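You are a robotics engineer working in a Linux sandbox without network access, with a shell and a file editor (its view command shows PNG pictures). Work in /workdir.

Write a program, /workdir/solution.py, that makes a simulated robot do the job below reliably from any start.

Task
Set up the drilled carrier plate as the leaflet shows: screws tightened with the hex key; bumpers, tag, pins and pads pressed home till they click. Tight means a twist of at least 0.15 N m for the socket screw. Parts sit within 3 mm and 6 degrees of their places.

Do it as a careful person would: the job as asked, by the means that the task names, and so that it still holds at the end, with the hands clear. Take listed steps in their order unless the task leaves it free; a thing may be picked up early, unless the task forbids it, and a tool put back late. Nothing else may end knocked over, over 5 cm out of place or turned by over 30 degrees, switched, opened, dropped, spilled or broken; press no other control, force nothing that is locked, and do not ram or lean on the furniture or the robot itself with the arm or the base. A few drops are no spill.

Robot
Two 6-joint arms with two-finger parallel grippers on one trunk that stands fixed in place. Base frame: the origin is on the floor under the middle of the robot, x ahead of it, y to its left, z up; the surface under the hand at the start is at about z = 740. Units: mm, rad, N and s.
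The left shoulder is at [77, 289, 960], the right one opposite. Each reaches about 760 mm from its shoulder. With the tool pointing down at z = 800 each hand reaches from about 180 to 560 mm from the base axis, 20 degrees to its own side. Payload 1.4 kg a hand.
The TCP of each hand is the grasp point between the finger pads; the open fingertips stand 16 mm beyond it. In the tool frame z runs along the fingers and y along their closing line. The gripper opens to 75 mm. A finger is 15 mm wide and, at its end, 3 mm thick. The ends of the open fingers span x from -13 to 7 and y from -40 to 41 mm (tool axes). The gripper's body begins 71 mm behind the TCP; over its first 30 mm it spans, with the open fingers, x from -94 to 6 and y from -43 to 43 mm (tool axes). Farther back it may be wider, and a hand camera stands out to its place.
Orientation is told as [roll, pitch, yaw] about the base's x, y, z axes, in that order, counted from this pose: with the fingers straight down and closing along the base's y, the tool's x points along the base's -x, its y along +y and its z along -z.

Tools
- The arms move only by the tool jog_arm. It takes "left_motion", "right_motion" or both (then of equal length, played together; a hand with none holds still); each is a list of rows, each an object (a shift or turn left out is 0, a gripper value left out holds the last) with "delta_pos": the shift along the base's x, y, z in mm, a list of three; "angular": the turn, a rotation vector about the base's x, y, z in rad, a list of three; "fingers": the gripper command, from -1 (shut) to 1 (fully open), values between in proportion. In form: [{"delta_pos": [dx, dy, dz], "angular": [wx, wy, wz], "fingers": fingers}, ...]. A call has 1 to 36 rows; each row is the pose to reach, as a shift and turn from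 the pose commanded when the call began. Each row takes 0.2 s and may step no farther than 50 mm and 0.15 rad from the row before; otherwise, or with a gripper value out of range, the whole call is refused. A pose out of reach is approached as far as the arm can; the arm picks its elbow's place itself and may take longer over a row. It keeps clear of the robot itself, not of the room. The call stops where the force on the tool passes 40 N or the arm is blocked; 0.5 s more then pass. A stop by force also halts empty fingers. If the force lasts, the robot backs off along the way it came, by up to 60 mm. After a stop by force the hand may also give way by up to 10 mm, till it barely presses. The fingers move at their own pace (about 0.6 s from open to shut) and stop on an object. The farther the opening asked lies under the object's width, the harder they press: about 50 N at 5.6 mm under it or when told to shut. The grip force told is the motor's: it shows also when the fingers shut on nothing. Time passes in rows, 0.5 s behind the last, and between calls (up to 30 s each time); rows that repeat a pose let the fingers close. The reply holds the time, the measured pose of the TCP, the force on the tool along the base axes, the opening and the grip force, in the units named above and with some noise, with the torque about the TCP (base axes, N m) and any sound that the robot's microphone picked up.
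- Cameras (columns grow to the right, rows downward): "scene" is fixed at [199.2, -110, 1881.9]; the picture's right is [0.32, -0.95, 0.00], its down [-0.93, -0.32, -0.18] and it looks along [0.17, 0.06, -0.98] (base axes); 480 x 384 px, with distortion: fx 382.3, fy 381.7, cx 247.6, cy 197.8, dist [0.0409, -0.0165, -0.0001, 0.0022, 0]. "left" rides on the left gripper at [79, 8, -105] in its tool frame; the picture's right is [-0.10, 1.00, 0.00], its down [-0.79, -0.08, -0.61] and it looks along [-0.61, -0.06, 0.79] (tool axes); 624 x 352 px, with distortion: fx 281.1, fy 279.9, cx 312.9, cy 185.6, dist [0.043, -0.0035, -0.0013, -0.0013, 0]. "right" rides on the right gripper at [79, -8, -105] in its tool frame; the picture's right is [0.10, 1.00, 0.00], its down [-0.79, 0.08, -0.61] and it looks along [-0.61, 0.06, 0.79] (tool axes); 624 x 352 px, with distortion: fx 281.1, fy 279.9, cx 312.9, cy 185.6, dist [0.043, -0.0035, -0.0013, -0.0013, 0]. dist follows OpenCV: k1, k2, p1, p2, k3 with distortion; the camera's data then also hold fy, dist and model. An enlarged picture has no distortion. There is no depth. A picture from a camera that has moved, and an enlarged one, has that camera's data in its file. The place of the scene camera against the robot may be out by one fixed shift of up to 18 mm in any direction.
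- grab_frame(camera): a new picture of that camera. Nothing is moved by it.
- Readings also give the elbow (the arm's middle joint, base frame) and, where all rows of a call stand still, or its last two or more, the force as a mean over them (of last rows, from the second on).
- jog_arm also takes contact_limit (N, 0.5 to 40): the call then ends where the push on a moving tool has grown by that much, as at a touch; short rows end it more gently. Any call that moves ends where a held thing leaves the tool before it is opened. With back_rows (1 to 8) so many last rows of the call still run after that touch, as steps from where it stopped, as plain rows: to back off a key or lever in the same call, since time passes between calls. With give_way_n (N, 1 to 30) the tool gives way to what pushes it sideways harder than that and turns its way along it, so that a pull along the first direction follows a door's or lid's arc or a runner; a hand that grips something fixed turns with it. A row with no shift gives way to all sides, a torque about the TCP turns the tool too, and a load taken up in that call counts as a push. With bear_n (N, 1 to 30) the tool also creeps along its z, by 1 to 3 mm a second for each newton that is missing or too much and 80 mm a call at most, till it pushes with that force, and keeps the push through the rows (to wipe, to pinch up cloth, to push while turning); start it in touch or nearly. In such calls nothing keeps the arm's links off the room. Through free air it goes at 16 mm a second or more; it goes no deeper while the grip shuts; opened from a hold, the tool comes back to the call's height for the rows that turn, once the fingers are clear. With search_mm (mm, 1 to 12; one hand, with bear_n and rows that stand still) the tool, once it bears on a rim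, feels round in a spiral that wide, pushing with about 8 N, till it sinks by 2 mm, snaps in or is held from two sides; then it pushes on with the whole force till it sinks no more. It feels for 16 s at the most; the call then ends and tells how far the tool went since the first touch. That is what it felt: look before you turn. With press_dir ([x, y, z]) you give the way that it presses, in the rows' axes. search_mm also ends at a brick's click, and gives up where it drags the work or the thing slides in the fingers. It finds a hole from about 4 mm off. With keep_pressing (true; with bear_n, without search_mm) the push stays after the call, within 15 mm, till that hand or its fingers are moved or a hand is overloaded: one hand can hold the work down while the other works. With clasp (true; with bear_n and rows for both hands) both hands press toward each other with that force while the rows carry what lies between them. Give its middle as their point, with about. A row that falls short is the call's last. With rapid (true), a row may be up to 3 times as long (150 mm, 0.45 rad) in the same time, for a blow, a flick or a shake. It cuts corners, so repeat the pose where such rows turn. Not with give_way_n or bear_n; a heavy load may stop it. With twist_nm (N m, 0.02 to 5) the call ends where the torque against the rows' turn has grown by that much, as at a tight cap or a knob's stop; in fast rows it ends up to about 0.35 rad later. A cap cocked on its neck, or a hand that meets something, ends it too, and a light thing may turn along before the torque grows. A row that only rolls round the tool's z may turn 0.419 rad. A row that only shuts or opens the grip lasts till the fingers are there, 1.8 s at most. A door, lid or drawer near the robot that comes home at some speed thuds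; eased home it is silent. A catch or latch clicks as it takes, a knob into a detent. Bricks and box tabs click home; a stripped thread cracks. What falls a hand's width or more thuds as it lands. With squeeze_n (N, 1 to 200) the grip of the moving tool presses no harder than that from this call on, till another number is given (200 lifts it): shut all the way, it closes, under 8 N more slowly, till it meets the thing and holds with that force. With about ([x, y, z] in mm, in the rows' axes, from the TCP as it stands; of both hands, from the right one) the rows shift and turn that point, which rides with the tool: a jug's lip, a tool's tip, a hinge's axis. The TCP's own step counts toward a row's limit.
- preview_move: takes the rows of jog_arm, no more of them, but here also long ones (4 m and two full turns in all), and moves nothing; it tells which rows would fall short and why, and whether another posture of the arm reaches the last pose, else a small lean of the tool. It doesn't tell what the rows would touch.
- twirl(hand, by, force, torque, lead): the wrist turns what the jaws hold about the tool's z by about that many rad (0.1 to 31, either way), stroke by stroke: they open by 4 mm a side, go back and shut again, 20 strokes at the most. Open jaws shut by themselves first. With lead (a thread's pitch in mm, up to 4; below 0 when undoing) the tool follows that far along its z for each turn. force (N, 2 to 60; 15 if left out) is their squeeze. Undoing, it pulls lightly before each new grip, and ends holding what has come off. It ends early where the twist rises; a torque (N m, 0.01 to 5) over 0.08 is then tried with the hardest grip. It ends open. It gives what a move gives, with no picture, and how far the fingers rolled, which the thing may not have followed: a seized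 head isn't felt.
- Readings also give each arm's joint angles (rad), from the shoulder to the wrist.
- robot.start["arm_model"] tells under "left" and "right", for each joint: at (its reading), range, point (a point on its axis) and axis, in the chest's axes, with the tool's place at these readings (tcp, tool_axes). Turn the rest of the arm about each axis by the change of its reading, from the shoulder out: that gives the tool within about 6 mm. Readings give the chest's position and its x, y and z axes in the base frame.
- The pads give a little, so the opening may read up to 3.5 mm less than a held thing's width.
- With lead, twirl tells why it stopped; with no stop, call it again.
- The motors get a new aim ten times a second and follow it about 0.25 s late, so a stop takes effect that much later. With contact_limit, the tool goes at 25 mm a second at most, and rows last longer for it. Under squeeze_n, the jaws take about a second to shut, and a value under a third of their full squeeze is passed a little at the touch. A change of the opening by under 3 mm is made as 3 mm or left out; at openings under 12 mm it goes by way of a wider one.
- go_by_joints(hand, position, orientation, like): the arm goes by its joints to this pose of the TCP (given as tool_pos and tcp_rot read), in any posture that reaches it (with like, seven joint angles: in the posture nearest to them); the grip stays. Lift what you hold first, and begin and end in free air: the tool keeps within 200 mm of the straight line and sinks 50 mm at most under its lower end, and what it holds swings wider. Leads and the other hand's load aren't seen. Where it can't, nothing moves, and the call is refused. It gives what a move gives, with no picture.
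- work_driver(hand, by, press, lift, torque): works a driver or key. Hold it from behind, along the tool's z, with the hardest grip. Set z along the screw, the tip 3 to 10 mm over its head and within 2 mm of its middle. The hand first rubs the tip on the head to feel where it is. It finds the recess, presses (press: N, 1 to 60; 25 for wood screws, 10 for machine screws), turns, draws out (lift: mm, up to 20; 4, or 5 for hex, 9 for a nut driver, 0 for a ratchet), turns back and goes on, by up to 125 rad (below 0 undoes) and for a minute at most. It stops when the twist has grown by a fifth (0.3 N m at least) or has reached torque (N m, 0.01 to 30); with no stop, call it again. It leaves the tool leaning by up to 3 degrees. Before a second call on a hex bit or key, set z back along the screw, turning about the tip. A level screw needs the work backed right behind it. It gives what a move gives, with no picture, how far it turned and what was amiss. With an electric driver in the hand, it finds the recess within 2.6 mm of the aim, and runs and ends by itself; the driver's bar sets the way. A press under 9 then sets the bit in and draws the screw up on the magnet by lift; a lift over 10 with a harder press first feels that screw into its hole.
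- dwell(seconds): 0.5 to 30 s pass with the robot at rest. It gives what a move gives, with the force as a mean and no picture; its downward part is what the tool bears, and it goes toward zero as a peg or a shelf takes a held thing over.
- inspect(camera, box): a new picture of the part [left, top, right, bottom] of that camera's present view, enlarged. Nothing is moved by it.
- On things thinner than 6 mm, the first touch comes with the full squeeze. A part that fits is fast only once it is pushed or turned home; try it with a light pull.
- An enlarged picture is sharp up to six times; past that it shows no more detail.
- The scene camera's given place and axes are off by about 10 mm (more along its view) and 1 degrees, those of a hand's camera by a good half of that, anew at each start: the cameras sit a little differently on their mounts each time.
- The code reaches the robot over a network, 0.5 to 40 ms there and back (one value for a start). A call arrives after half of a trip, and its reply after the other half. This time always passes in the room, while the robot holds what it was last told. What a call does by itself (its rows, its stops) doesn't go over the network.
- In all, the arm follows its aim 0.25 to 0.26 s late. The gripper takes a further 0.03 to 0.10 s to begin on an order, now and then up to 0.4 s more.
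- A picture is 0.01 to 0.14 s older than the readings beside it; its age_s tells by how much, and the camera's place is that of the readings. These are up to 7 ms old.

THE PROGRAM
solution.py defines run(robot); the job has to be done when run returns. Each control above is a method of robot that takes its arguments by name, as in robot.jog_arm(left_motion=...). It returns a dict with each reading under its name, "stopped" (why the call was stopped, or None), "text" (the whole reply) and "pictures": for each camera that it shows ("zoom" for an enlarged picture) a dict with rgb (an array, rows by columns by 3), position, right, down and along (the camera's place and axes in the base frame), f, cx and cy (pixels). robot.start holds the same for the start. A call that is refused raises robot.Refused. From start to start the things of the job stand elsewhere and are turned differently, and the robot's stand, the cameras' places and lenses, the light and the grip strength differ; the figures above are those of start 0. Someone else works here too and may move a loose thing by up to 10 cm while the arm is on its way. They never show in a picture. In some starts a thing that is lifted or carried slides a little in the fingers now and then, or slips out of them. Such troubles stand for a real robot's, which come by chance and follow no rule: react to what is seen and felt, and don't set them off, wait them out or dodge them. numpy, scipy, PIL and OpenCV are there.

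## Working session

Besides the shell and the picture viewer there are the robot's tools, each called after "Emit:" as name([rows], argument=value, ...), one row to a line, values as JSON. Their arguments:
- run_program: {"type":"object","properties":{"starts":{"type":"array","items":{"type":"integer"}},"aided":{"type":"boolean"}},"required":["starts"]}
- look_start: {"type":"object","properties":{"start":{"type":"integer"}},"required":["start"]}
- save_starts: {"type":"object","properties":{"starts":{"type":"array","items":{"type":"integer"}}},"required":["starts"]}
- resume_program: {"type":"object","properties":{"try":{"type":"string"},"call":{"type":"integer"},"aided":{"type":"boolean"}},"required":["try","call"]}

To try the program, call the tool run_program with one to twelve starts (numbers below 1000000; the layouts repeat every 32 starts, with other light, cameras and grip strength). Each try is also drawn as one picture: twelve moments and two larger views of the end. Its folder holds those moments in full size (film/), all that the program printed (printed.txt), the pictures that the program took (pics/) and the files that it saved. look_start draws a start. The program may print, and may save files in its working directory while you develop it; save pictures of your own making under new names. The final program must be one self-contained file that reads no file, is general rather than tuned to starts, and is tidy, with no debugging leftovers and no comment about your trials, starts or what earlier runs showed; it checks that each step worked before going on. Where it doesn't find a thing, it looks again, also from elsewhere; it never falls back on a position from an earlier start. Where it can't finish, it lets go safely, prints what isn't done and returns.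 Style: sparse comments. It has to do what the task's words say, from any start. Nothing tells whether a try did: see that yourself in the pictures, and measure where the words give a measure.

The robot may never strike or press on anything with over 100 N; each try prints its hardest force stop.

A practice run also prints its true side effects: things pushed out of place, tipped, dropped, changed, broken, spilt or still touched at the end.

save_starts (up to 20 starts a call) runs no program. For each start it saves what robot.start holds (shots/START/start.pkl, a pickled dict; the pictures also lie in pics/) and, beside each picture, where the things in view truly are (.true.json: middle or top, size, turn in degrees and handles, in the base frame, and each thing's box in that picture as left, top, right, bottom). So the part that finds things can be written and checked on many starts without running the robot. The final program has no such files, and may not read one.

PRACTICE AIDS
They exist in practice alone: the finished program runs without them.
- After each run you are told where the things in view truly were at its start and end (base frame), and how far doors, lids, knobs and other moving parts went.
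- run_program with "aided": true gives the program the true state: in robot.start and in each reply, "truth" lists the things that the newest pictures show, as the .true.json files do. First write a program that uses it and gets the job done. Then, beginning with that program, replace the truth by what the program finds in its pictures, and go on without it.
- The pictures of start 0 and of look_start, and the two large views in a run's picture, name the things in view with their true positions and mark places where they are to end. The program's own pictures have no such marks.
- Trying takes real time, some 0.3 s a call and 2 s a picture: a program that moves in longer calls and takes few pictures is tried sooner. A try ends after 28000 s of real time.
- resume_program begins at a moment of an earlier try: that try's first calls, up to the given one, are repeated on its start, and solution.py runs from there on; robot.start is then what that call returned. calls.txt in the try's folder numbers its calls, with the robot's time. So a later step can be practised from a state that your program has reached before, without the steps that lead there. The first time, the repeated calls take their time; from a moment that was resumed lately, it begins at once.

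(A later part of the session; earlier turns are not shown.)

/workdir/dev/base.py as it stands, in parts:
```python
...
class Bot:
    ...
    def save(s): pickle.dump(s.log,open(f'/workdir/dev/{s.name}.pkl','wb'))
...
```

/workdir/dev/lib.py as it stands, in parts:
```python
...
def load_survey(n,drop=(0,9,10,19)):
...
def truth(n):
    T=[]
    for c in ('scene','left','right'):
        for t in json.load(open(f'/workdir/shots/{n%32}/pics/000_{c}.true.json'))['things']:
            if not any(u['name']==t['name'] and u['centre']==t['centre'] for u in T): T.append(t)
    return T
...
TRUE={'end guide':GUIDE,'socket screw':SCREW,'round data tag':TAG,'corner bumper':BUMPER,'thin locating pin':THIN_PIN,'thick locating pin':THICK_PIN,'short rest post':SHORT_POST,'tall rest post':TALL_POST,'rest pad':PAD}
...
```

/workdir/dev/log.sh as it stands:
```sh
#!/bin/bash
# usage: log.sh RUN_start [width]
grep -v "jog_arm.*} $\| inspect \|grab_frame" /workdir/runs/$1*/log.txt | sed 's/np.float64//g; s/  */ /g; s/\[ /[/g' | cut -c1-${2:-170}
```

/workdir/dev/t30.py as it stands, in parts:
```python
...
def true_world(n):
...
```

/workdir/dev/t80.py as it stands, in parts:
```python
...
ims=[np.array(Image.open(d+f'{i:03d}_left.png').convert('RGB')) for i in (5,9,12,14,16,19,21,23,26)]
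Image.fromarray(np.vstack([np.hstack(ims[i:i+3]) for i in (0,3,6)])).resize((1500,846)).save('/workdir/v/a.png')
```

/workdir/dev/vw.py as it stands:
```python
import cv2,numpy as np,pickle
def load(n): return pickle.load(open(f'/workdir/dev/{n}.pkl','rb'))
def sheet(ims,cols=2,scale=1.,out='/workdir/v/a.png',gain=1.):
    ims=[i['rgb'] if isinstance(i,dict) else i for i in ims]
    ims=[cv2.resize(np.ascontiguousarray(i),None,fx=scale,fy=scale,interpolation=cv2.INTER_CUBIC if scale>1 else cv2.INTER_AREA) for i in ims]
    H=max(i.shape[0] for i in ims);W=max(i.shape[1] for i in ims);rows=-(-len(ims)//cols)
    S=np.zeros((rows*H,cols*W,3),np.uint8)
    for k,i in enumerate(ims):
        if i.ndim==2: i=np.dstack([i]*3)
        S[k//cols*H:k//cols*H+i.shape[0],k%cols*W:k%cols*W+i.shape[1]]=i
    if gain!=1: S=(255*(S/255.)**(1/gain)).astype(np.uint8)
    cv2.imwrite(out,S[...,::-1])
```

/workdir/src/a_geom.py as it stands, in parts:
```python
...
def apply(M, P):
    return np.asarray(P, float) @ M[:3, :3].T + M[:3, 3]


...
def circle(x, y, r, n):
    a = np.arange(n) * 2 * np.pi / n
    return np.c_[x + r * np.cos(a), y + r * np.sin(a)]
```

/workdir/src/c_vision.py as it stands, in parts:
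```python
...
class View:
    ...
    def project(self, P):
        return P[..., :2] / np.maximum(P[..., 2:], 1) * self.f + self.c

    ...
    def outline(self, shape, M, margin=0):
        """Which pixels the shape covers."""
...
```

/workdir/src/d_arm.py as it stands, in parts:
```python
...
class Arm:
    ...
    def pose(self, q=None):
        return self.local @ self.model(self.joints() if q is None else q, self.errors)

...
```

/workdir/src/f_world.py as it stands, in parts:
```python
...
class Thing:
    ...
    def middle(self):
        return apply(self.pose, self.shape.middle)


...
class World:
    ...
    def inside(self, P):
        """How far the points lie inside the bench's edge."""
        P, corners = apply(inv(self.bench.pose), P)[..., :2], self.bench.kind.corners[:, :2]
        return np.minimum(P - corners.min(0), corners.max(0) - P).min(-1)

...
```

```bash
cd /workdir/dev; bash log.sh 026_start34 150 | sed -n '/^key /,$p' | grep -v "^\[v\|^held\|^CK" | sed 's/ heard.*//' | awk 'NR<75' | cut -c1-100; bash log.sh 026_start34 150 | grep "^gaps\|^run down"
```

```text
key left 44.97
examine hex key 0.72 0.86 180 [-0.81 -0.95 -0.39]
examine hex key 0.6 0.5 190 [0.21 -0.21 0.86]
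miss [-0.43 -0.34 -0.29 -0.1 0.15 -0.18]
closed 71.3 72 54.8 [-0.2 0.11 0.22 -0. 0. -0. ]
tighten [247.71 85. ]
plate 0.63 30 [-0.12 -0.21 0.09 -0.21 -0.03 0.04]
plate 0.62 86 [0.44 0.27 0.53 -0.1 -0.02 0.03]
settled [-0.98 0.64 7.69]
touch [-0.13 0.32 3.08]
turn 246.63 [-0.46 -0.3 2.81] [0.68 -0.19] [-0.01 -0.04 0.02] 71.3 
turn 245.25 [-0.23 -0.31 2.81] [0.73 -0.3 ] [0. -0.03 -0.03] 71.3 
turn 243.86 [-0.42 -0.55 2.77] [0.78 -0.49] [-0.02 -0.04 -0.01] 71.3 
turn 242.47 [-0.53 -0.49 2.67] [0.78 -0.51] [0.02 -0.01 0.05] 71.3 
turn 241.03 [-0.64 -0.52 2.8 ] [0.71 -0.56] [0.08 -0.05 0.02] 71.3 
turn 239.51 [-0.61 -0.45 2.66] [0.82 -0.74] [0.01 -0.03 0.03] 71.3 
turn 238.07 [-0.28 -0.7 2.94] [0.61 -0.77] [0. -0.01 0.01] 71.3 
turn 236.41 [-0.11 -0.29 3.14] [0.51 -0.92] [0.09 0. 0.02] 71.3 
turn 235.02 [-0.05 -0.17 3.03] [0.67 -1.14] [0.07 -0.06 0.01] 71.3 
turn 233.5 [-0.17 -0.15 3.08] [0.26 -1.05] [0.07 -0.04 0.02] 71.3 
turn 231.82 [-0.24 -0.38 2.83] [0.37 -1.16] [0.07 -0.1 0.02] 71.3 
turn 230.46 [-0.14 -0.31 2.79] [0.65 -1.44] [0.06 -0.04 -0.01] 71.3 
turn 228.87 [-0.01 -0.2 2.75] [0.35 -1.24] [0.07 -0.04 0.01] 71.3 
turn 227.32 [-0.32 -0.64 2.61] [0.45 -1.11] [0.16 -0.07 -0.03] 71.3 
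turn 226.12 [-0.35 -0.69 -0.55] [0.54 -0.83] [0.07 -0.11 0.04] 71.3 
turn 224.69 [-0.23 -0.64 -0.54] [0.53 -1.08] [0.06 -0.09 0.02] 71.3 
turn 223.26 [-0.4 -0.22 -0.63] [0.69 -0.99] [-0.01 -0.03 -0.02] 71.3 
turn 222.08 [-0.39 -0.81 -0.68] [0.51 -0.83] [0.06 -0.03 0.04] 71.3 
turn 220.57 [-0.27 -0.24 -0.66] [0.67 -0.92] [0.01 -0.01 0.03] 71.3 
turn 218.69 [-0.34 -1.41 -0.32] [0.4 -0.85] [0.01 -0.07 -0.01] 71.3 
turn 217.19 [-0.2 -0.65 -0.61] [0.45 -1.03] [0.02 -0.03 -0.02] 71.3 
turn 215.92 [-0.35 -1.16 -0.71] [0.44 -0.86] [0.04 -0.01 0.01] 71.3 
turn 214.33 [-0.01 -0.66 -0.7 ] [0.24 -1.07] [0.04 -0.06 0.02] 71.3 
turn 212.84 [-0.05 -0.54 -0.48] [0.57 -0.89] [0.06 -0.01 0.03] 71.3 
turn 211.2 [-0.07 -0.57 -0.49] [0.33 -0.91] [0.03 -0.07 0.05] 71.3 
turn 209.58 [0.07 -0.67 -0.49] [0.31 -1.1 ] [0.04 -0.1 0.04] 71.3 
turn 207.94 [0.02 -0.64 -0.5 ] [0.37 -1.17] [0.07 -0.12 0.01] 71.3 
turn 206.11 [-0.05 -0.34 -0.58] [0.37 -1.13] [0.01 -0.01 0.04] 71.3 
turn 204.26 [-0.1 -0.73 -0.53] [0.22 -0.87] [0.05 -0.02 0.03] 71.3 
turn 202.27 [-0.16 -0.85 -0.47] [0.34 -0.94] [0.06 -0.01 0.05] 71.3 
turn 200.19 [0.09 -0.12 -0.74] [0.28 -0.85] [0.06 -0.01 0.06] 71.3 
turn 198.51 [-0.31 -1.32 -0.69] [0.26 -1.08] [0.05 -0.1 0.04] 71.3 
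turn 196.65 [-0.29 -1.17 -0.6 ] [0.26 -0.96] [0.05 -0.03 0.05] 71.3 
turn 194.57 [-0.23 -0.94 -0.69] [0.42 -1.26] [0.05 0.02 0.02] 71.3 
turn 192.39 [-0.24 -1.02 -0.93] [0.19 -0.81] [0.05 -0.05 0.03] 71.3 
turn 190.05 [-0.09 -0.73 -0.97] [0.21 -1.11] [0.07 0.05 0.02] 71.3 
turn 187.65 [-0.2 -0.72 -0.8 ] [0.2 -1.24] [0.05 -0.04 0.05] 71.3 
turn 185.27 [-0.22 -1.04 -0.89] [-0.07 -1.16] [0.04 0.06 0.07] 71.3 
turn 183.04 [-0.21 -1.09 -0.92] [0.1 -1.32] [0.04 -0.11 0.03] 71.3 
turn 180.44 [-0.36 -1.3 -0.91] [-0.15 -1.32] [0.06 0.02 0. ] 71.3 
turn 178.1 [-0.43 -1.68 -0.57] [-0.13 -0.84] [0.05 0.02 0.03] 71.3 
turn 175.87 [-0.45 -1.72 -0.67] [0.04 -1.15] [0.09 0.01 0.05] 71.3 
turn 173.49 [-0.46 -1.7 -0.57] [-0.26 -1.14] [0.05 -0.13 0.03] 71.3 
turn 171.03 [-0.34 -1.69 -0.66] [-0.12 -1.12] [0.08 0.01 0.06] 71.3 
turn 168.44 [-0.5 -1.53 -0.71] [-0.34 -1.08] [0.05 -0.1 0.07] 71.3 
turn 165.93 [-0.55 -1.54 -0.8 ] [-0.24 -1.06] [0.03 0.02 0.05] 71.3 
turn 163.31 [-0.41 -1.97 -0.91] [-0.41 -0.91] [0.05 -0.05 0.02] 71.3 
turn 160.85 [-0.66 -1.84 -0.96] [-0.46 -0.83] [0.04 -0.1 0.06] 71.3 
turn 158.52 [-0.54 -2.05 -1.04] [-0.5 -0.88] [0.06 -0.02 0.01] 71.3 
turn 156.31 [-0.5 -1.87 -0.85] [-0.68 -0.81] [0.06 -0.07 0.04] 71.3 
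turn 154.04 [-0.55 -1.95 -0.85] [-0.74 -0.78] [0.05 -0.04 0.03] 71.3 
turn 151.79 [-0.39 -1.73 -0.6 ] [-0.88 -0.65] [0.05 -0.07 0.05] 71.3 
turn 149.52 [-0.47 -1.87 -0.64] [-0.87 -0.64] [0. -0.01 0.03] 71.3 
turn 147.24 [-0.62 -2.11 -0.64] [-0.96 -0.57] [0.01 -0.1 0.06] 71.3 
turn 145.02 [-0.58 -2.39 -0.65] [-0.86 -0.46] [0.03 -0.08 0.04] 71.3 
turn 142.69 [-0.64 -2.21 -0.71] [-0.87 -0.79] [0.03 -0.06 0.02] 71.3 
turn 140.4 [-0.89 -2.28 -0.89] [-0.78 -0.52] [0.05 -0.07 0.04] 71.3 
turn 138.03 [-0.73 -2.19 -0.84] [-1.15 -0.43] [0.02 -0.04 0.05] 71.3 
turn 135.93 [-0.91 -2.31 -0.95] [-0.94 -0.61] [0.04 -0.05 0.08] 71.3 
turn 133.77 [-0.82 -2.45 -0.92] [-0.61 -0.42] [0.02 -0.03 0.04] 71.3 
turn 131.56 [-0.63 -2.39 -0.75] [-1.06 -0.5 ] [0.05 -0.04 0.05] 71.3 
turn 129.61 [-0.63 -2.38 -0.8 ] [-0.95 -0.39] [0.07 -0.05 -0.02] 71.3 
turn 127.82 [-0.93 -2.56 -0.95] [-0.7 -0.28] [0.03 -0.05 0. ] 71.3 
turn 125.7 [-0.88 -2.03 -0.89] [-0.94 -0.35] [0. -0.02 0.05] 71.3 
run down left [5. 84.9 194.81]
gaps [6.5 5.84 5.16 4.38 3.71 3.09 2.35 1.66 0.94 0.29]
run down right [5. 119.9 194.81]
gaps [6.5 6.08 5.48 4.86 4.17 3.58 2.85 2.28 1.58 0.92 0.29]
```

```bash
cd /workdir/dev; for s in 34 45 32; do bash log.sh 026_start$s 150 | sed -n '/^key /,$p' | grep -v "^\[v\|^held\|^CK" | sed 's/ heard.*//' | grep -B7 -A3 "^out" | cut -c1-90 | head -36; echo; done
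```

```text
turn 95.21 [-0.41 -1.89 -1.01] [-0.95 -0.35] [-0.04 -0.02 0.01] 71.3 
turn 93.78 [-0.4 -1.7 -1.23] [-0.89 -0.39] [0.03 0.03 -0.02] 71.3 
turn 92.4 [-0.37 -1.69 -1.21] [-0.84 -0.32] [0.01 0.02 0.01] 71.3 
turn 91.0 [-0.49 -1.56 -1.2 ] [-0.82 -0.24] [-0.01 0.03 0.02] 71.3 
turn 89.86 [-0.38 -1.48 -1.21] [-0.97 -0.28] [-0.08 0.01 0.02] 71.3 
plate 0.66 954 [-0.55 -1.06 -0.78 0.29 -0.34 0.05]
seen [0.08 -0.04 -0.36]
out [0.71 -0.76 11.58]
plate 0.6 148 [-1.19 0.51 0.03 0.14 0.16 -0.03]
settled [-0.99 -0.24 5.75]
touch [0.55 -1.11 4.33]
--
turn 149.59 [-0.89 -5.7 4.54] [-0.47 -0.07] [-0.03 -0.1 0.03] 71.3 
turn 146.66 [-1.38 -5.87 4.36] [-0.84 -0.23] [-0.01 -0.1 0.03] 71.3 
turn 144.03 [-1.7 -5.92 4.43] [-0.67 -0.24] [-0.02 -0.09 0.02] 71.3 
turn 141.35 [-2.04 -5.83 4.41] [-0.47 -0.03] [0.03 -0.1 0. ] 71.3 
turn 138.7 [-1.93 -6.22 4.43] [-0.77 0.2 ] [0.05 -0.05 0.02] 71.3 
plate 0.63 828 [0.55 -0.71 0.16 -0.19 -0.04 -0.1 ]
seen [-2.58 -5.65 4.34]
out [-0.57 -0.47 10.05]
plate 0.6 102 [0.31 1.45 0.45 -0.06 0.03 0.19]
settled [-0.58 -0.34 6.28]
touch [-0.18 -0.04 2.76]
--
turn 172.86 [0.83 -1.84 -0.92] [-0.24 -0.11] [0.09 0.29 0.33] 71.3 
turn 171.96 [0.78 -1.65 -1.03] [-0.22 -0.07] [0.05 0.17 0.42] 71.3 
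turn 171.4 [0.89 -1.66 -0.94] [-0.25 -0.35] [-0.05 -0.07 0.15] 71.3 
turn 170.96 [0.89 -1.84 -0.91] [-0.32 -0.06] [0.08 0.24 0.39] 71.3 
turn 170.67 [0.69 -2.08 -0.96] [-0.2 -0.13] [0.06 0.14 0.36] 71.3 
plate 0.57 556 [-0.96 -2.04 -0.06 0.25 -0.11 -0.4 ]
seen [1.45 -0.16 -0.8 ]
out [-1.91 1.27 -1.24]
tighten [195. 85.]
plate 0.07 398 [0.21 -0.21 -1.79 0.23 0.14 -0.39]
plate 0.12 418 [-2.41 2.72 2.37 0.76 -0.95 1.21]
--

turn 131.51 [-0.47 -3.16 -2.42] [-0.14 -0.11] [0.05 0.12 0.26] 71.0 
turn 130.87 [-0.26 -2.68 -2.63] [-0.19 -0.09] [0.07 0.08 0.3 ] 71.0 
turn 130.45 [-0.37 -2.75 -2.63] [-0.04 -0.09] [0.14 0.04 0.31] 71.0 
turn 130.17 [-0.31 -2.85 -2.69] [-0.04 -0.06] [0.07 0.02 0.32] 71.0 
turn 129.7 [-0.06 -2. -2.72] [-0.15 -0.1 ] [0.14 0.12 0.37] 71.0 
plate 0.71 739 [-0.44 -1.08 -1.63 0.04 -0.14 -0.01]
seen [0.71 -0.72 -0.73]
out [0.09 0.96 0.13]
tighten [195. 80.]
plate 0.11 313 [-0.74 2.34 0.83 -0.18 -0.11 0.46]
plate 0.11 355 [4.15 2.8 1.93 0.21 0.13 0.54]
--
turn 87.59 [-2.03 -1.58 -0.94] [-0.32 0.14] [0.2 0.06 0.28] 71.0 
turn 87.01 [-1.67 -1.46 -0.73] [-0.41 0.12] [0.2 0.04 0.3 ] 71.0 
turn 86.52 [-1.6 -1.24 -0.77] [-0.47 0.17] [0.18 0.09 0.36] 71.0 
turn 86.01 [-1.64 -1.66 -0.82] [-0.4 0.08] [0.15 0.09 0.29] 71.0 
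turn 85.4 [-1.68 -1.7 -0.74] [-0.33 0. ] [0.14 0.05 0.31] 71.0 
plate 0.71 136 [-1.03 -1.85 -1.2 0.14 -0.19 0.15]
seen [0.05 0.72 -1.87]
out [-0.15 2.17 -1.68]
plate 0.61 146 [-0.31 2.02 -0.95 0.02 0.05 0.03]
settled [-0.14 -0.01 5.64]
touch [0.9 -1.18 3.52]
--
turn 92.39 [-1.69 -1.89 -1.34] [-0.83 0.05] [0.04 -0.02 0.01] 71.0 
turn 90.31 [-1.24 -1.54 -1.38] [-0.73 0.18] [-0.03 -0.06 0.05] 71.0 
turn 88.34 [-1.14 -1.6 -1.24] [-0.8 0.11] [0.04 -0.04 0.06] 71.0 
turn 86.64 [-0.89 -1.64 -1.33] [-0.79 0.08] [0. -0.03 0.05] 71.0 
turn 85.7 [-0.34 -1.41 -1.14] [-0.63 0.16] [0.12 0.13 0.28] 71.0 
plate 0.76 139 [0.39 -2.33 0.51 0.1 -0.09 0.1 ]
seen [0.09 0.4 -1.42]
out [-0.95 0.89 1.37]
plate 0.61 152 [-0.02 1.78 -0.46 -0.03 -0.04 -0.08]
settled [0.14 0.71 5.72]
touch [0.5 -1.12 4.51]
--

turn 138.26 [-0.4 -0.85 -1.44] [-0.46 -0.75] [0.04 0.04 0.2 ] 71.0 
turn 137.45 [-0.46 -1.36 -1.38] [-0.49 -0.36] [0.17 0.16 0.25] 71.0 
turn 137.11 [-0.34 -1.64 -1.32] [-0.72 -0.35] [0.13 0.19 0.28] 71.0 
turn 136.54 [-0.44 -1.46 -1.33] [-0.59 -0.58] [0.09 0.1 0.27] 71.0 
turn 136.08 [-0.45 -1.51 -1.4 ] [-0.69 -0.45] [0.1 0.19 0.3 ] 71.0 
plate 0.69 861 [-0.73 -0.89 -0.8 0.58 -0.17 -0.52]
seen [-0.07 0.12 -0.38]
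out [-1.42 0.92 -1.62]
tighten [200. 75.]
plate 0.11 449 [-0.19 -0.52 -2.24 0.02 0.26 -0.48]
plate 0.13 448 [-2.37 -2.04 -0.96 0.88 0.16 0.03]
--
turn 130.17 [-2.42 1.67 2.73] [-0.78 -0.85] [0.04 -0.06 0.04] 71.0 
turn 127.7 [-2.34 1.48 2.8 ] [-1. -0.66] [0.04 -0.02 0.05] 71.0 
turn 124.88 [-1.98 1.5 2.77] [-1.01 -0.77] [0.02 -0.09 0.01] 71.0 
turn 122.21 [-1.72 1.59 2.73] [-1.04 -0.58] [0. -0.02 0.05] 71.0 
turn 119.5 [-2.04 1.09 2.65] [-1.06 -0.45] [-0.01 -0.06 0.03] 71.0 
plate 0.68 210 [-1.8 -0.63 -1.05 0.14 -0.15 -0.34]
seen [0.28 0.51 3.9 ]
out [-2.13 2.47 8.15]
plate 0.71 577 [1.42 -0.05 1.21 -0.25 0.11 0.29]
settled [1.64 -0.56 8.44]
touch [0.16 0.06 5.41]
--
turn 131.29 [-0.82 1. 5.02] [-1.22 -0.96] [-0.02 -0.12 0.03] 71.0 
turn 128.6 [-0.84 1.1 5.05] [-1.04 -0.89] [0.03 -0.04 0.01] 71.0 
turn 126.03 [-0.61 1.34 4.95] [-1.27 -0.84] [0.01 -0.07 0.02] 71.0 
turn 123.59 [-1.16 0.76 5.01] [-1.15 -0.63] [0.06 -0.06 0.01] 71.0 
turn 121.13 [-0.55 1.01 4.97] [-1.26 -0.52] [0.03 -0.08 0.03] 71.0 
plate 0.68 219 [-1.42 0.33 -0.82 0.22 -0.09 -0.14]
seen [0.23 1.57 3.85]
out [0.01 2.86 5.11]
plate 0.71 576 [2.02 0.19 0.85 -0.12 -0.07 0.2 ]
settled [0.11 1.14 8.45]
touch [0.31 1. 2.97]
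```

```bash
cd /workdir/dev; export OMP_NUM_THREADS=1 OPENBLAS_NUM_THREADS=1; cat t30.py | head -30; sed -n '/^def make_hand/,/^def make_rack/p' ../src/b_shapes.py; sed -n '/^def make_post/,/^def make_hand/p' ../src/b_shapes.py | head -18
```

```text
from lib import *
def true_world(n):
    arms,views,d=load_survey(n);plate=d['plate'];G=gauge(plate)
    K={k.name:k for k in (LEAFLET,TRAY,RACK,BLOCK,KEY,*PARTS)}
    W=World.__new__(World);W.plate=plate;W.things=[]
    W.bench=Thing(Kind('bench','wood',1,Shape().add_solid(box(-213,482,-615,606,-1,0))),level(plate,TABLE))
    seen=[Thing(K[k],p) for k,p in pickle.load(open(f'/workdir/dev/sv/things{n}.pkl','rb'))]
    for t in truth(n):
        k=TRUE[t['name']];tilt=np.radians(t['tilt']);c=apply(G,t['centre']);yaw=np.radians(t['yaw'])
        near=[x for x in seen if x.kind is k and norm(x.middle()-c)<12]
        if t['tilt']>20 and near: yaw=heading(near[0].pose[:3,2]) if abs(near[0].pose[2,2])<.95 else 0
        R,o=placed(k,np.r_[c,yaw,tilt][None]);th=Thing(k,frame(R[0],o[0]))
        if t['tilt']<5 and k is not THIN_PIN: th.pose[2,3]=W0(th.pose[2,3])
        W.things.append(th)
    for x in seen:
        if len(W.all(x.kind))<x.kind.count and all(norm(x.middle()-y.middle())>15 or x.kind in (LEAFLET,TRAY,RACK,BLOCK,KEY) for y in W.things): W.things.append(x)
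    for a in arms: a.held=None
    return W,arms
W0=lambda z:min((740,748,750,760,768),key=lambda f:abs(f-z))
def lean(g): return round(np.degrees(np.arctan2(-g[2,0],-g[2,2])))
if __name__=='__main__':
  for n in [int(a) for a in sys.argv[1:]] or LAYOUTS:
    W,arms=true_world(n);t0=time.time();out=[]
    for step in make_steps(W):
        while step:
            kind=step[0].kind;seats=[s for s in step if s.kind is kind]
            th=[t for t in W.all(kind) if not t.home]
            plans=[(p,t) for t in th[:1] for p in [plan_route(W,arms,t,seats)] if p]
            if not plans:
                out.append(f"NONE({kind.name} {th and th[0].middle().round()} t{th and np.degrees(angle(th[0].pose[:3,2],EZ)).round()})");seat=seats[0];t=th and th[0]
def make_hand(width):
    """The left gripper in its tool frame at this opening; its edges are the fingers' outline as the hand camera sees it."""
    hand = Shape()
    for side in (1, -1):
        def at(*points):
            return [(x, side * (y + width / 2), z) for x, y, z in points]
        for a, b, gap in (((5.5, 3.35, 13), (6.6, 7.8, -13.75), 1), ((6.6, 7.8, -13.75), (5.1, 20.75, -40), 2),
                          ((5, 1.2, 16.5), (5, 2.2, 16.5), 0.15)):
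            hand.add_line(*at(a, b), EX, EX, gap, dark=-side)
        for a, b, gap in (((-6.2, 0, 15), (4.7, 0.15, 16), 1), ((-31, 0.3, -15), (-6.2, 0, 15), 2)):
            hand.add_line(*at(a, b), -side * EY, -side * EY, gap, dark=-side)
        knee = [(7, 0, -14), (7, 8, -14), (-32, 0, -14), (-32, 8, -14)]
        hand.add_solid(at((6, 0, 16), (6, 3, 16), (-6.5, 0, 16), (-6.5, 3, 16), *knee))
        hand.add_solid(at(*knee, (7, 0, -62), (7, 31, -55), (7, 31, -71), (7, 0, -71), (-92, 0, -71), (-92, 31, -71),
                          (-88, 0, -48), (-88, 24, -48)))
    hand.add_solid(box(-95, 7, -44, 44, -92, -66))
    hand.add_solid(prism(circle(-44, 0, 38, 10), -215, -92))
    hand.add_solid(box(-11, 11, -11, 11, -11, 11) @ ry(-0.657).T + (88.5, 10, -118.5))
    hand.add_solid(np.vstack([box(-10, -10, -5, 5, -131, -121), box(85, 85, 5, 15, -124, -114)]))
    return hand


def make_rack():
def make_post(h):
    return make_part([(5, 0), (5.9, 1), (5.9, 14.5), (10, 14.5), (10, h - 9), (9, h - 8), (4, h - 8), (3.9, h)])


def make_pin(stub, body, nose):
    return make_part([(stub - 1, 0), (stub, 1.2), (stub, 14.5), (body, 14.5), (body, 54), (body - 1, 55), (nose, 55),
                      (nose, 80), (0.47 * nose, 90)])


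def make_guide():
    corners = [(x, side * y, z) for side in (1, -1) for x, y, z in
               ((-21, 25, 1), (-20, 24, 0), (-21, 25, 5), (-9, 24, 18), (-9 - 12 / 13, 25, 17), (20, 24, 18), (20, 25, 17),
                (21, 24, 17), (21, 24, 1), (20, 25, 1), (20, 24, 0))]
    return Shape().add_block(corners).add_bore(5, 0, 18, 4.4).add_bore(12, 17, 18, 3.2).add_bore(12, -17, 18, 3.2)


@functools.lru_cache(200)
def make_hand(width):
```

```bash
cd /workdir/dev; export OMP_NUM_THREADS=1 OPENBLAS_NUM_THREADS=1; cat > topv.py <<'E'
from lib import *
from t30 import true_world
from PIL import Image
COL=dict(pale=(235,235,235),blue=(70,110,220),black=(30,30,30),red=(220,40,40),orange=(250,140,30),brass=(220,190,40),steel=(170,180,200),green=(30,170,70))
def top(W,c,half=150,s=1.6,extra=()):
    n=int(2*half*s);im=np.full((n,n,3),200,'u1')
    def poly(P,col,edge=(0,0,0)):
        uv=np.int32(np.c_[(c[1]-P[:,1]+half)*s,(c[0]-P[:,0]+half)*s]*16);h=cv2.convexHull(uv)
        if col: cv2.fillConvexPoly(im,h,col,cv2.LINE_AA,4)
        cv2.polylines(im,[h],True,edge,1,cv2.LINE_AA,4)
    poly(apply(W.bench.pose,W.bench.kind.corners),(190,150,110))
    poly(box(-100,170,-450,450,0,870),(120,120,130))
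    items=[(apply(W.plate,h),(150,165,180)) for h in PLATE.hulls]+[(apply(t.pose,h),COL[t.kind.colour]) for t in W.things for h in t.shape.hulls]
    for P,col in sorted(items,key=lambda a:a[0][:,2].max()): poly(P,col,(90,90,90))
    for sh,M,m in extra:
        for h in sh.hulls: poly(apply(M,h*m),None,(255,0,255))
    for b in BASES.values():
        for r in (600,700): cv2.circle(im,(int((c[1]-b[1]+half)*s),int((c[0]-b[0]+half)*s)),int(r*s),(0,200,200),1)
    return im
if __name__=='__main__':
    ims=[]
    for n,c in ((4,(261,48)),(9,(222,275)),(10,(247,458)),(14,(646,470)),(21,(664,15)),(26,(619,263)),(11,(694,8)),(16,(689,-1)),(26,(766,-225)),(30,None),(21,'s'),(16,'p')):
        W,arms=true_world(n)
        if c is None: c=W.all(TAG)[0].middle()
        elif c=='s': c=max(W.all(SCREW),key=lambda t:t.middle()[2]).middle()
        elif c=='p': c=max(W.all(PAD),key=lambda t:min(norm((t.middle()-b)[:2]) for b in BASES.values())).middle()
        im=top(W,c,120,1.55);cv2.putText(im,f'{n} {np.round(c[:2])}',(5,20),0,.6,(255,0,0),2);ims.append(im)
    Image.fromarray(np.vstack([np.hstack(ims[i:i+4]) for i in (0,4,8)])).save('/workdir/v/a.png')
E
python topv.py
```

```text
(no output)
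```

View /workdir/v/a.png

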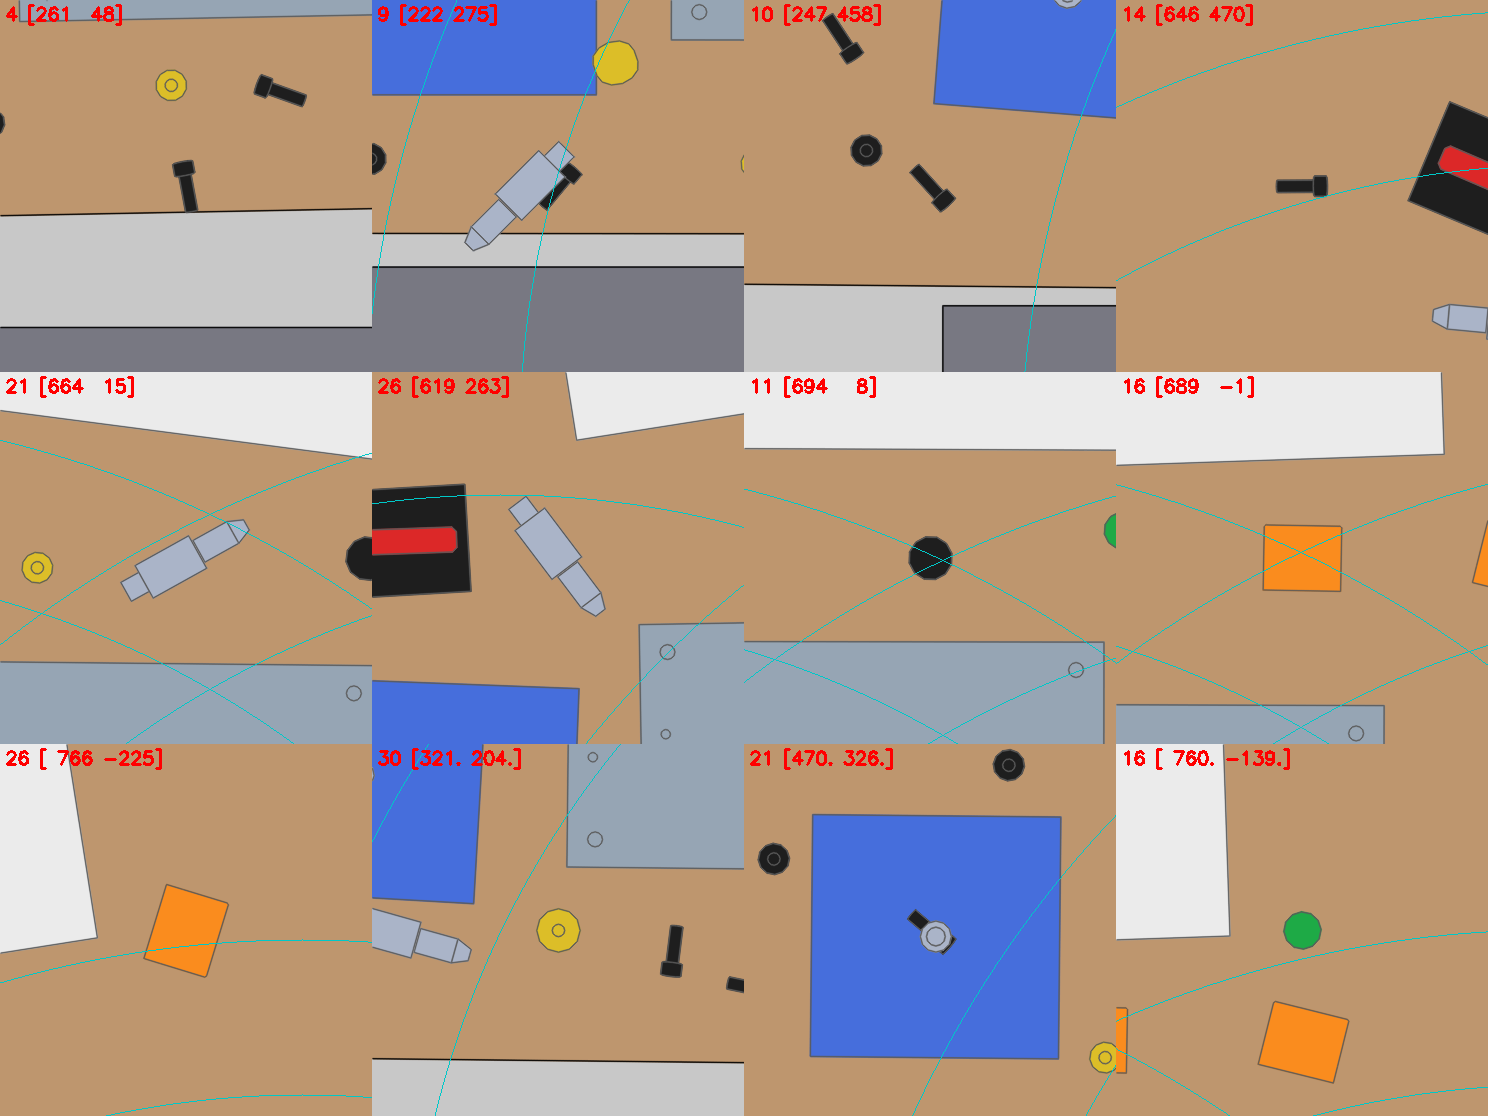

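```bash
cd /workdir/dev; export OMP_NUM_THREADS=1 OPENBLAS_NUM_THREADS=1; cat > t83.py <<'E'
from lib import *
from t30 import true_world
from PIL import Image
ims=[]
for n,c in ((21,(470,326,770)),(9,(222,275,750)),(4,(261,48,745))):
    arms,views,d=load_survey(n);c=np.array(c,float)
    print(n,[(t['name'],t['centre'],t['tilt'],t['yaw']) for t in truth(n) if norm(np.array(t['centre'])-c)<45])
    vs=sorted([v for v in views if v.inside(v.project(apply(inv(v.pose),c)),25) and not v.outline(v.hand,v.tool)[tuple(np.int32(v.project(apply(inv(v.pose),c))[::-1]))]],key=lambda v:norm(v.pose[:3,3]-c))[:4]
    for v in (vs*4)[:4]:
        u=v.project(apply(inv(v.pose),c));im=cv2.getRectSubPix(v.rgb,(110,80),tuple(u));ims.append(cv2.resize((255*(im/255.)**.6).astype('u1'),None,fx=3,fy=3,interpolation=cv2.INTER_CUBIC))
Image.fromarray(np.vstack([np.hstack(ims[i:i+4]) for i in (0,4,8)])).save('/workdir/v/a.png')
E
python t83.py
```

```text
21 [('thin locating pin', [455.0, 330.0, 792.0], 0, -90.0)]
9 [('thick locating pin', [210.0, 301.0, 752.0], 90, 135.0)]
4 []
```

View /workdir/v/a.png

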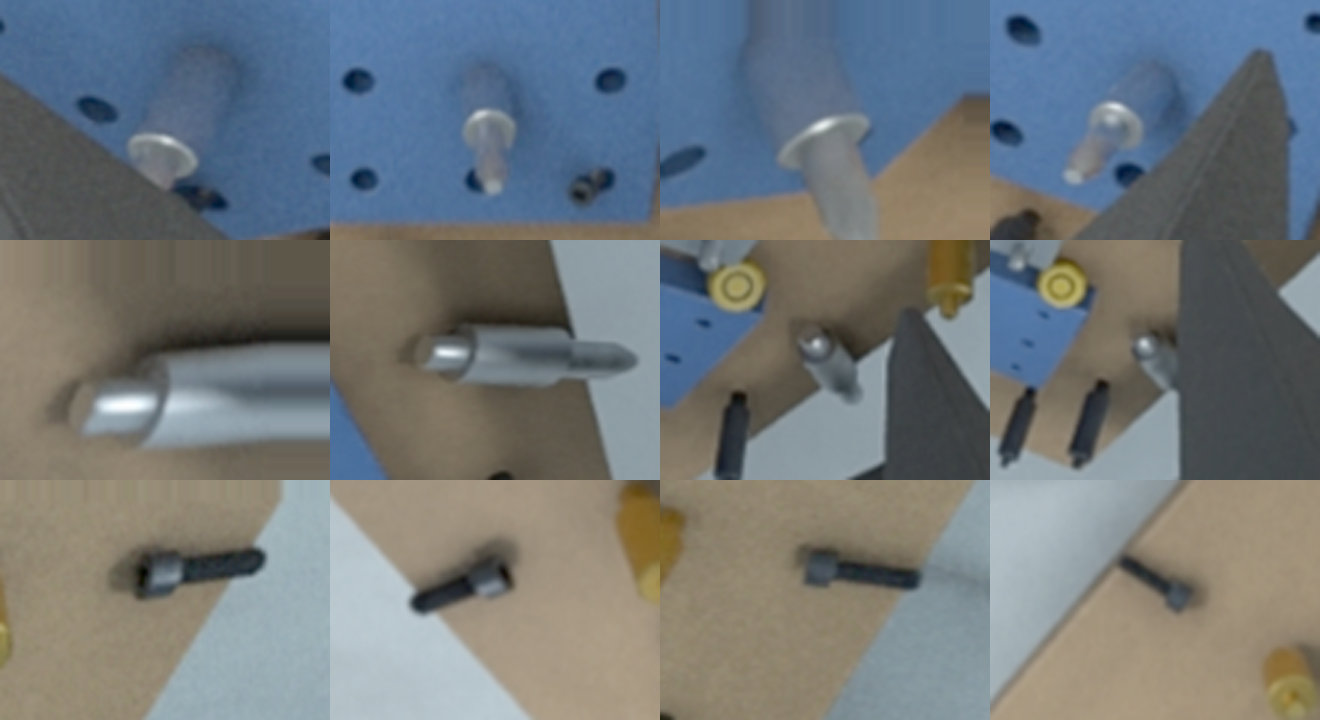

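```bash
cd /workdir; sed -n '/^class Thing/,$p' src/f_world.py; cd dev; OMP_NUM_THREADS=1 python - <<'E'
from lib import *
for n in range(32):
    T=truth(n);s=[(t['centre'],t['tilt']) for t in T if TRUE[t['name']] is SCREW]
    miss=[k.name for k in (KEY,*PARTS) if sum(TRUE[t['name']] is k for t in T)<k.count]
    odd=[x for x in s if not 78<x[1]<100 or x[0][2]>752]
    if miss or odd: print(n,miss,odd)
E
```

```text
class Thing:
    def __init__(self, kind, pose, fill=1.0, edges=1.0):
        self.kind, self.pose, self.shape = kind, pose, kind.shape
        self.home, self.fill, self.edges = False, fill, edges

    def middle(self):
        return apply(self.pose, self.shape.middle)


def placed(kind, x):
    """Rotations and origins for rows of x: the middle's place, the yaw and the tilt."""
    R = Rotation.from_euler('ZY', x[:, 3:]).as_matrix()
    return R, x[:, :3] - R @ kind.shape.middle


def pose_of(kind, x):
    R, origin = placed(kind, x[None])
    return frame(R[0], origin[0])


class Guess:
    def __init__(self, kind, chosen, gain, area, x):
        self.kind, self.chosen, self.gain, self.area, self.x, self.pose = kind, chosen, gain, area, x, pose_of(kind, x)


class Evidence:
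    """For one colour, how much each pixel of the views speaks for (+) or against (-) a thing of that colour."""

    def __init__(self, world, views, colour, known):
        self.views, self.maps, self.lenses = views, [], []
        taken = np.max([COLOURS[name] for name in (colour, 'black', 'green', 'orange', 'brass', 'red')], axis=0)
        table = np.int8(100 * (COLOURS[colour] + taken - 1)) | 1
        for view in views:
            votes = table.take(view.tones)
            if colour == 'steel':
                votes[(votes > 0) & (cv2.morphologyEx(np.uint8(votes > -50), cv2.MORPH_OPEN, np.ones((5, 5), np.uint8)) == 0)] = -1
            votes[world.blind(view, colour, known)] = 0
            self.maps.append(np.pad(votes, 1))
            K = np.array([[view.f[0], 0, view.c[0] + 1.5], [0, view.f[1], view.c[1] + 1.5], [0, 0, 1]])
            self.lenses.append(np.float32(K @ inv(view.pose)[:3]))

    def read(self, i, P):
        lens, votes = self.lenses[i], self.maps[i]
        u, v, depth = lens[:, :3] @ np.float32(P).reshape(-1, 3).T + lens[:, 3:]
        depth = np.maximum(depth, 1)
        u, v = np.int32((u / depth).clip(0, votes.shape[1] - 1)), np.int32((v / depth).clip(0, votes.shape[0] - 1))
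        return votes.take(v * votes.shape[1] + u).reshape(P.shape[:-1]) * np.float32(0.01)

    def mean(self, P):
        votes = np.array([self.read(i, P) for i in range(len(self.views))])
        return votes.sum(0) / ((votes != 0).sum(0) + 0.5)

    def rate(self, kind, x, chosen):
        """The area of outline that speaks for each guess, and the area that can be judged at all."""
        R, origin = placed(kind, x)
        middles, normals = kind.painted.skin
        P = np.float32(middles @ R.transpose(0, 2, 1) + origin[:, None])
        gain, area = np.zeros((2, len(x)))
        for i in chosen:
            ray = self.views[i].pose[:3, 3] - x[:, :3]
            facing = np.maximum((unit(ray)[:, None] @ R)[:, 0] @ normals.T, 0) * np.minimum(1, 350 / norm(ray, axis=1))[:, None] ** 2
            votes = self.read(i, P)
            gain, area = gain + (facing * votes).sum(1), area + (facing * (votes != 0)).sum(1)
        return gain, area

    def near(self, point, most=9):
        around = point + box(-12, 12, -12, 12, 0, 20)
        worth = [np.mean(self.read(i, around) != 0) / norm(view.pose[:3, 3] - point) for i, view in enumerate(self.views)]
        return [i for i in np.argsort(worth)[::-1][:most] if worth[i] > 0]

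    def search(self, kind, x, spread, chosen, rounds=6, count=50):
        rng, spread = np.random.default_rng(0), np.array(spread, float)
        for _ in range(rounds):
            tries = x + spread * rng.standard_normal((count, 5))
            tries[0] = x
            gain, area = self.rate(kind, tries, chosen)
            order = np.argsort(-gain)
            x = tries[order[0]]
            off = tries[order[:7]] - x
            off[:, 3] = wrap(off[:, 3])
            spread = np.minimum(spread, 0.7 * np.sqrt(np.mean(off ** 2, axis=0)) + 0.25 * spread)
        return gain[order[0]], area[order[0]], x

    def explain(self, thing):
        for view, votes in zip(self.views, self.maps):
            votes[np.pad(view.outline(thing.shape, thing.pose, 2), 1) & (votes > 0)] = 0


class World:
    """What is known to stand on the bench."""

    def __init__(self, plate, views):
        self.plate, self.things, self.bench = plate, [], None
        grid = np.mgrid[100:1100:10, -900:900:10, TABLE:TABLE + 1].transpose(1, 2, 3, 0)[:, :, 0]
        wood = np.uint8(Evidence(self, views, 'wood', []).mean(grid) > 0.2)
        _, labels, stats, _ = cv2.connectedComponentsWithStats(cv2.morphologyEx(wood, cv2.MORPH_OPEN, np.ones((3, 3), np.uint8)))
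        top = apply(inv(plate), grid[np.isin(labels, 1 + np.flatnonzero(stats[1:, 4] > 300))])
        low, high = np.percentile(top, (0.2, 99.8), axis=0)
        self.bench = Thing(Kind('bench', 'wood', 1, Shape().add_solid(box(low[0] - 5, high[0] + 5, low[1] - 5, high[1] + 5, -1, 0))),
                           level(plate, TABLE))
        for kind in (LEAFLET, TRAY, RACK, BLOCK):
            self.things += self.find_fixture(views, kind)

    def grid(self, step):
        low, high = self.bench.kind.corners.min(0), self.bench.kind.corners.max(0)
        return apply(self.bench.pose, np.mgrid[low[0]:high[0]:step, low[1]:high[1]:step, 0:1].transpose(1, 2, 3, 0)[:, :, 0])

    def all(self, *kinds):
        return [thing for thing in self.things if thing.kind in kinds]

    def floor(self, P):
        z = np.full(P.shape[:-1], TABLE)
        for shape, pose, top in [(PLATE, self.plate, PLATE_TOP)] + [(thing.shape, thing.pose, TABLE + thing.kind.height - (thing.kind is TRAY))
                                                                    for thing in self.all(TRAY, RACK, BLOCK)]:
            z[(abs(apply(inv(pose), P)[..., :2]) < shape.hulls[0].max(0)[:2]).all(-1)] = top
        return z

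    def inside(self, P):
        """How far the points lie inside the bench's edge."""
        P, corners = apply(inv(self.bench.pose), P)[..., :2], self.bench.kind.corners[:, :2]
        return np.minimum(P - corners.min(0), corners.max(0) - P).min(-1)

    def over_hole(self, kind, point):
        holes = [apply(thing.pose, (x, y, 0)) for thing in self.all(RACK) for x, y, _ in RACK_HOLES]
        return any(norm((hole - point)[:2]) < 18 for hole in (holes if kind is not KEY else [thing.middle() for thing in self.all(BLOCK)]))

    def blind(self, view, colour, known):
        """The pixels that say nothing about a loose thing of this colour."""
        mask = view.outline(view.hand, view.tool, 1.5)
        if self.bench and colour != 'red':
            mask |= ~view.outline(self.bench.shape, self.bench.pose)
        if colour in ('steel', 'pale', 'red', 'wood'):
            mask |= view.outline(PLATE, self.plate, 4)
        for thing in known:
            if thing.kind in (LEAFLET, KEY) or thing.kind.colour in (colour, 'black' * (colour == 'steel')):
                mask |= view.outline(thing.shape, thing.pose, 6 if thing.kind is LEAFLET else 2.5)
        return mask

    def blockers(self, *without):
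        """A function that lists what may hide an edge in a view."""
        solid = [(PLATE, self.plate, -0.3)] + [(thing.shape, thing.pose, -0.3 if thing.kind in (TRAY, RACK, BLOCK) else 0.5)
                                               for thing in self.things if thing not in without]
        return lambda view: own_hand(view) + solid

    def refine(self, kind, pose, views, doubt, free=False):
        """Fit a resting thing's edges to the views; the doubt is that of its place on the floor."""
        middle = apply(pose, kind.shape.middle)
        turn = 1e-3 if kind.round and abs(pose[2, 2]) > 0.999 else 0.1
        sigma = [doubt] * 3 + [0.15] * 3 if free else [doubt, doubt, 0.05, 1e-3, 1e-3, turn]
        return fit(kind.shape, pose, [(view, view.pose) for view in views], sigma, shift(middle), self.blockers(), colour=kind.colour)

    def find_fixture(self, views, kind):
        evidence, spots = Evidence(self, views, kind.colour, self.things), self.grid(22).reshape(-1, 3)
        z = TABLE + kind.height / 2
        spots = spots[np.argsort(-evidence.mean(spots * (1, 1, 0) + (0, 0, min(z, TABLE + 30))))[:len(spots) // 5]]
        x = np.c_[spots[:, :2], np.tile((z, heading(self.plate[:3, 0]), 0), (len(spots), 1))]
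        x = x[np.argmax(evidence.rate(kind, x, range(0, len(views), 2))[0])]
        gain, area, x = evidence.search(kind, x, (15, 15, 0, 0.25, 0), range(len(views)), 8)
        if gain < 0.35 * area or area < 2000:
            return []
        chosen = [views[i] for i in evidence.near(x[:3] * (1, 1, 0) + (-70 * (kind is LEAFLET), 0, TABLE), 8)]
        rough = max((self.refine(kind, pose_of(kind, x) @ shift(back, 0, 0), chosen, 12 if back else 5)
                     for back in ((20, 40, 60) if kind is LEAFLET else (0,))), key=lambda found: found.score)
        return [Thing(kind, self.refine(kind, rough.pose, chosen, 2).pose)]

    def guesses(self, evidence, kind, seed):
        """The ways in which such a thing may rest near the seed, by the colours."""
        chosen, options = evidence.near(seed), []
        floors = np.unique(self.floor(seed + box(-9, 9, -9, 9, 0, 0)))
        for tilt in kind.rests:
            lift = -((kind.corners - kind.shape.middle) @ ry(tilt)[2]).min()
            for z in floors if tilt or not kind.stub or not self.over_hole(kind, seed) else [floors.max() - kind.stub]:
                turn = 0 if kind.round and np.sin(tilt) < 0.01 else 2
                reach = 6 + 0.3 * kind.height * np.sin(tilt)
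                found = evidence.search(kind, np.r_[seed[:2], z + lift, 0, tilt], (reach, reach, 0, turn, 0), chosen, 4, 30 + 50 * turn)
                for flip in np.arange(0, 6, np.pi / (2 if kind is GUIDE else 1))[:4 if turn else 1] if found[0] > 0.05 * found[1] else ():
                    options.append(Guess(kind, chosen, *evidence.search(kind, found[2] + (0, 0, 0, flip, 0), (3, 3, 0, 0.1 * turn, 0), chosen, 4, 30)))
        best = max(options, key=lambda guess: guess.gain, default=None)
        if best and kind.stub > 12 and kind is not KEY and best.gain < 0.7 * best.area:
            options.append(Guess(kind, chosen, *evidence.search(kind, np.r_[best.x[:4], 0.9], (8, 8, 6, 2, 0.5), chosen, 9, 150)))
        return options

    def judge(self, evidence, guesses):
        """The guess whose edges and colours fit best."""
        top = max([guess.gain for guess in guesses], default=0)
        rivals = sorted((guess for guess in guesses if guess.gain > max(0.62 * top, 0.2 * guess.area)), key=lambda guess: -guess.gain)[:6]
        for guess in rivals:
            usual = guess.x[4] in guess.kind.rests
            found = self.refine(guess.kind, guess.pose, [evidence.views[i] for i in guess.chosen[:4]], 2.5, not usual)
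            guess.pose, guess.edges = found.pose, found.score
            guess.worth = (0.1 + found.score) * np.sqrt(guess.gain) * (1 if guess.x[4] == guess.kind.rests[0] else 0.93 if usual else 0.85)
        return max(rivals, key=lambda guess: guess.worth, default=None)

    def detect(self, views, kinds, known, around=None, reach=np.inf):
        """The things of these kinds, all of one colour, that the views show apart from the known ones."""
        evidence, grid = Evidence(self, views, kinds[0].colour, known), self.grid(4)
        inside = np.ones(grid.shape[:2], bool) if around is None else norm(grid[..., :2] - around[:2], axis=2) < reach
        grid[inside, 2] = self.floor(grid[inside])
        heights = (8, 57) if KEY in kinds else (5, 16)
        heat = np.full(inside.shape, -1, np.float32)
        heat[inside] = np.max([evidence.mean(grid[inside] + (0, 0, z)) for z in heights], axis=0)
        heat = cv2.GaussianBlur(heat, (0, 0), 0.7)
        found, doubtful = [], []

        def wanted(kind):
            return sum(thing.kind is kind for thing in known + found) < kind.count

        def accept(guess, least):
            kind = guess.kind
            enough = guess.area > 0.1 * min(len(views), 3) * norm(kind.painted.skin[1], axis=1).sum()
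            if wanted(kind) and enough and evidence.rate(kind, guess.x[None], guess.chosen)[0][0] > least * guess.area:
                found.append(Thing(kind, guess.pose, guess.gain / guess.area, guess.edges))
                evidence.explain(found[-1])
                return True

        for _ in range(6 * sum(kind.count for kind in kinds) + 4):
            peak = np.unravel_index(np.argmax(heat), heat.shape)
            if heat[peak] < 0 or not any(map(wanted, kinds)):
                break
            heat[norm(grid[..., :2] - grid[peak][:2], axis=2) < 22] = -1
            if evidence.mean(grid[peak] + np.outer(heights, EZ)).max() > 0:
                best = self.judge(evidence, [guess for kind in filter(wanted, kinds) for guess in self.guesses(evidence, kind, grid[peak])])
                if best and not (best.edges > 0.3 and accept(best, 0.62)):
                    doubtful.append(best)
        for guess in sorted(doubtful, key=lambda guess: -guess.worth):
            accept(guess, 0.3)
        return found

    def coverage(self, view, P):
        uv = view.project(apply(inv(view.pose), P))
        shown = view.inside(uv, 8)
        shown[shown] = ~view.outline(view.hand, view.tool, 3)[tuple(np.int32(uv[shown]).T[::-1])]
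        for thing in self.all(LEAFLET, BLOCK):
            shown &= ~thing.shape.hides(apply(inv(thing.pose), view.pose[:3, 3]), apply(inv(thing.pose), P), 5)
        return shown * np.minimum(1.5, (330 / norm(P - view.pose[:3, 3], axis=1)) ** 2)

    def missing(self):
        return [kind for kind in (KEY, *PARTS) for _ in range(kind.count - len(self.all(kind)))]

    def find_missing(self, views, kinds=(KEY, *PARTS)):
        for colour in ('red', 'orange', 'green', 'brass', 'black', 'steel'):
            missing = [kind for kind in kinds if kind.colour == colour and len(self.all(kind)) < kind.count]
            if missing:
                self.things += self.detect(views, missing, self.things)
0 ['hex key', 'screw', 'bumper'] []
1 ['hex key', 'screw', 'bumper'] []
2 ['hex key', 'screw', 'bumper'] []
3 ['hex key', 'screw', 'bumper'] []
4 ['hex key', 'screw', 'bumper'] []
5 ['hex key', 'screw', 'bumper'] []
6 ['hex key', 'screw', 'bumper'] []
7 ['hex key', 'screw', 'bumper'] []
8 ['hex key', 'screw', 'bumper'] []
9 ['hex key', 'screw', 'bumper'] []
10 ['hex key', 'screw', 'thick pin', 'gold post'] []
11 ['hex key', 'screw', 'bumper'] []
12 ['hex key', 'screw', 'bumper'] []
13 ['hex key', 'screw', 'bumper'] []
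14 ['hex key', 'screw', 'bumper'] []
15 ['hex key', 'screw', 'gold post'] []
16 ['hex key', 'screw', 'bumper'] []
17 ['hex key', 'screw', 'bumper'] []
18 ['hex key', 'screw', 'bumper'] []
19 ['hex key', 'screw', 'bumper'] []
20 ['hex key', 'screw', 'bumper'] []
21 ['hex key', 'screw', 'bumper'] []
22 ['hex key', 'screw', 'bumper'] []
23 ['hex key', 'screw', 'bumper'] []
24 ['hex key', 'screw', 'bumper'] []
25 ['hex key', 'screw', 'bumper'] []
26 ['hex key', 'screw', 'bumper'] []
27 ['hex key', 'screw', 'gold post'] []
28 ['hex key', 'screw', 'bumper'] []
29 ['hex key', 'screw', 'bumper'] []
30 ['hex key', 'screw', 'bumper'] []
31 ['hex key', 'screw', 'bumper'] []
```

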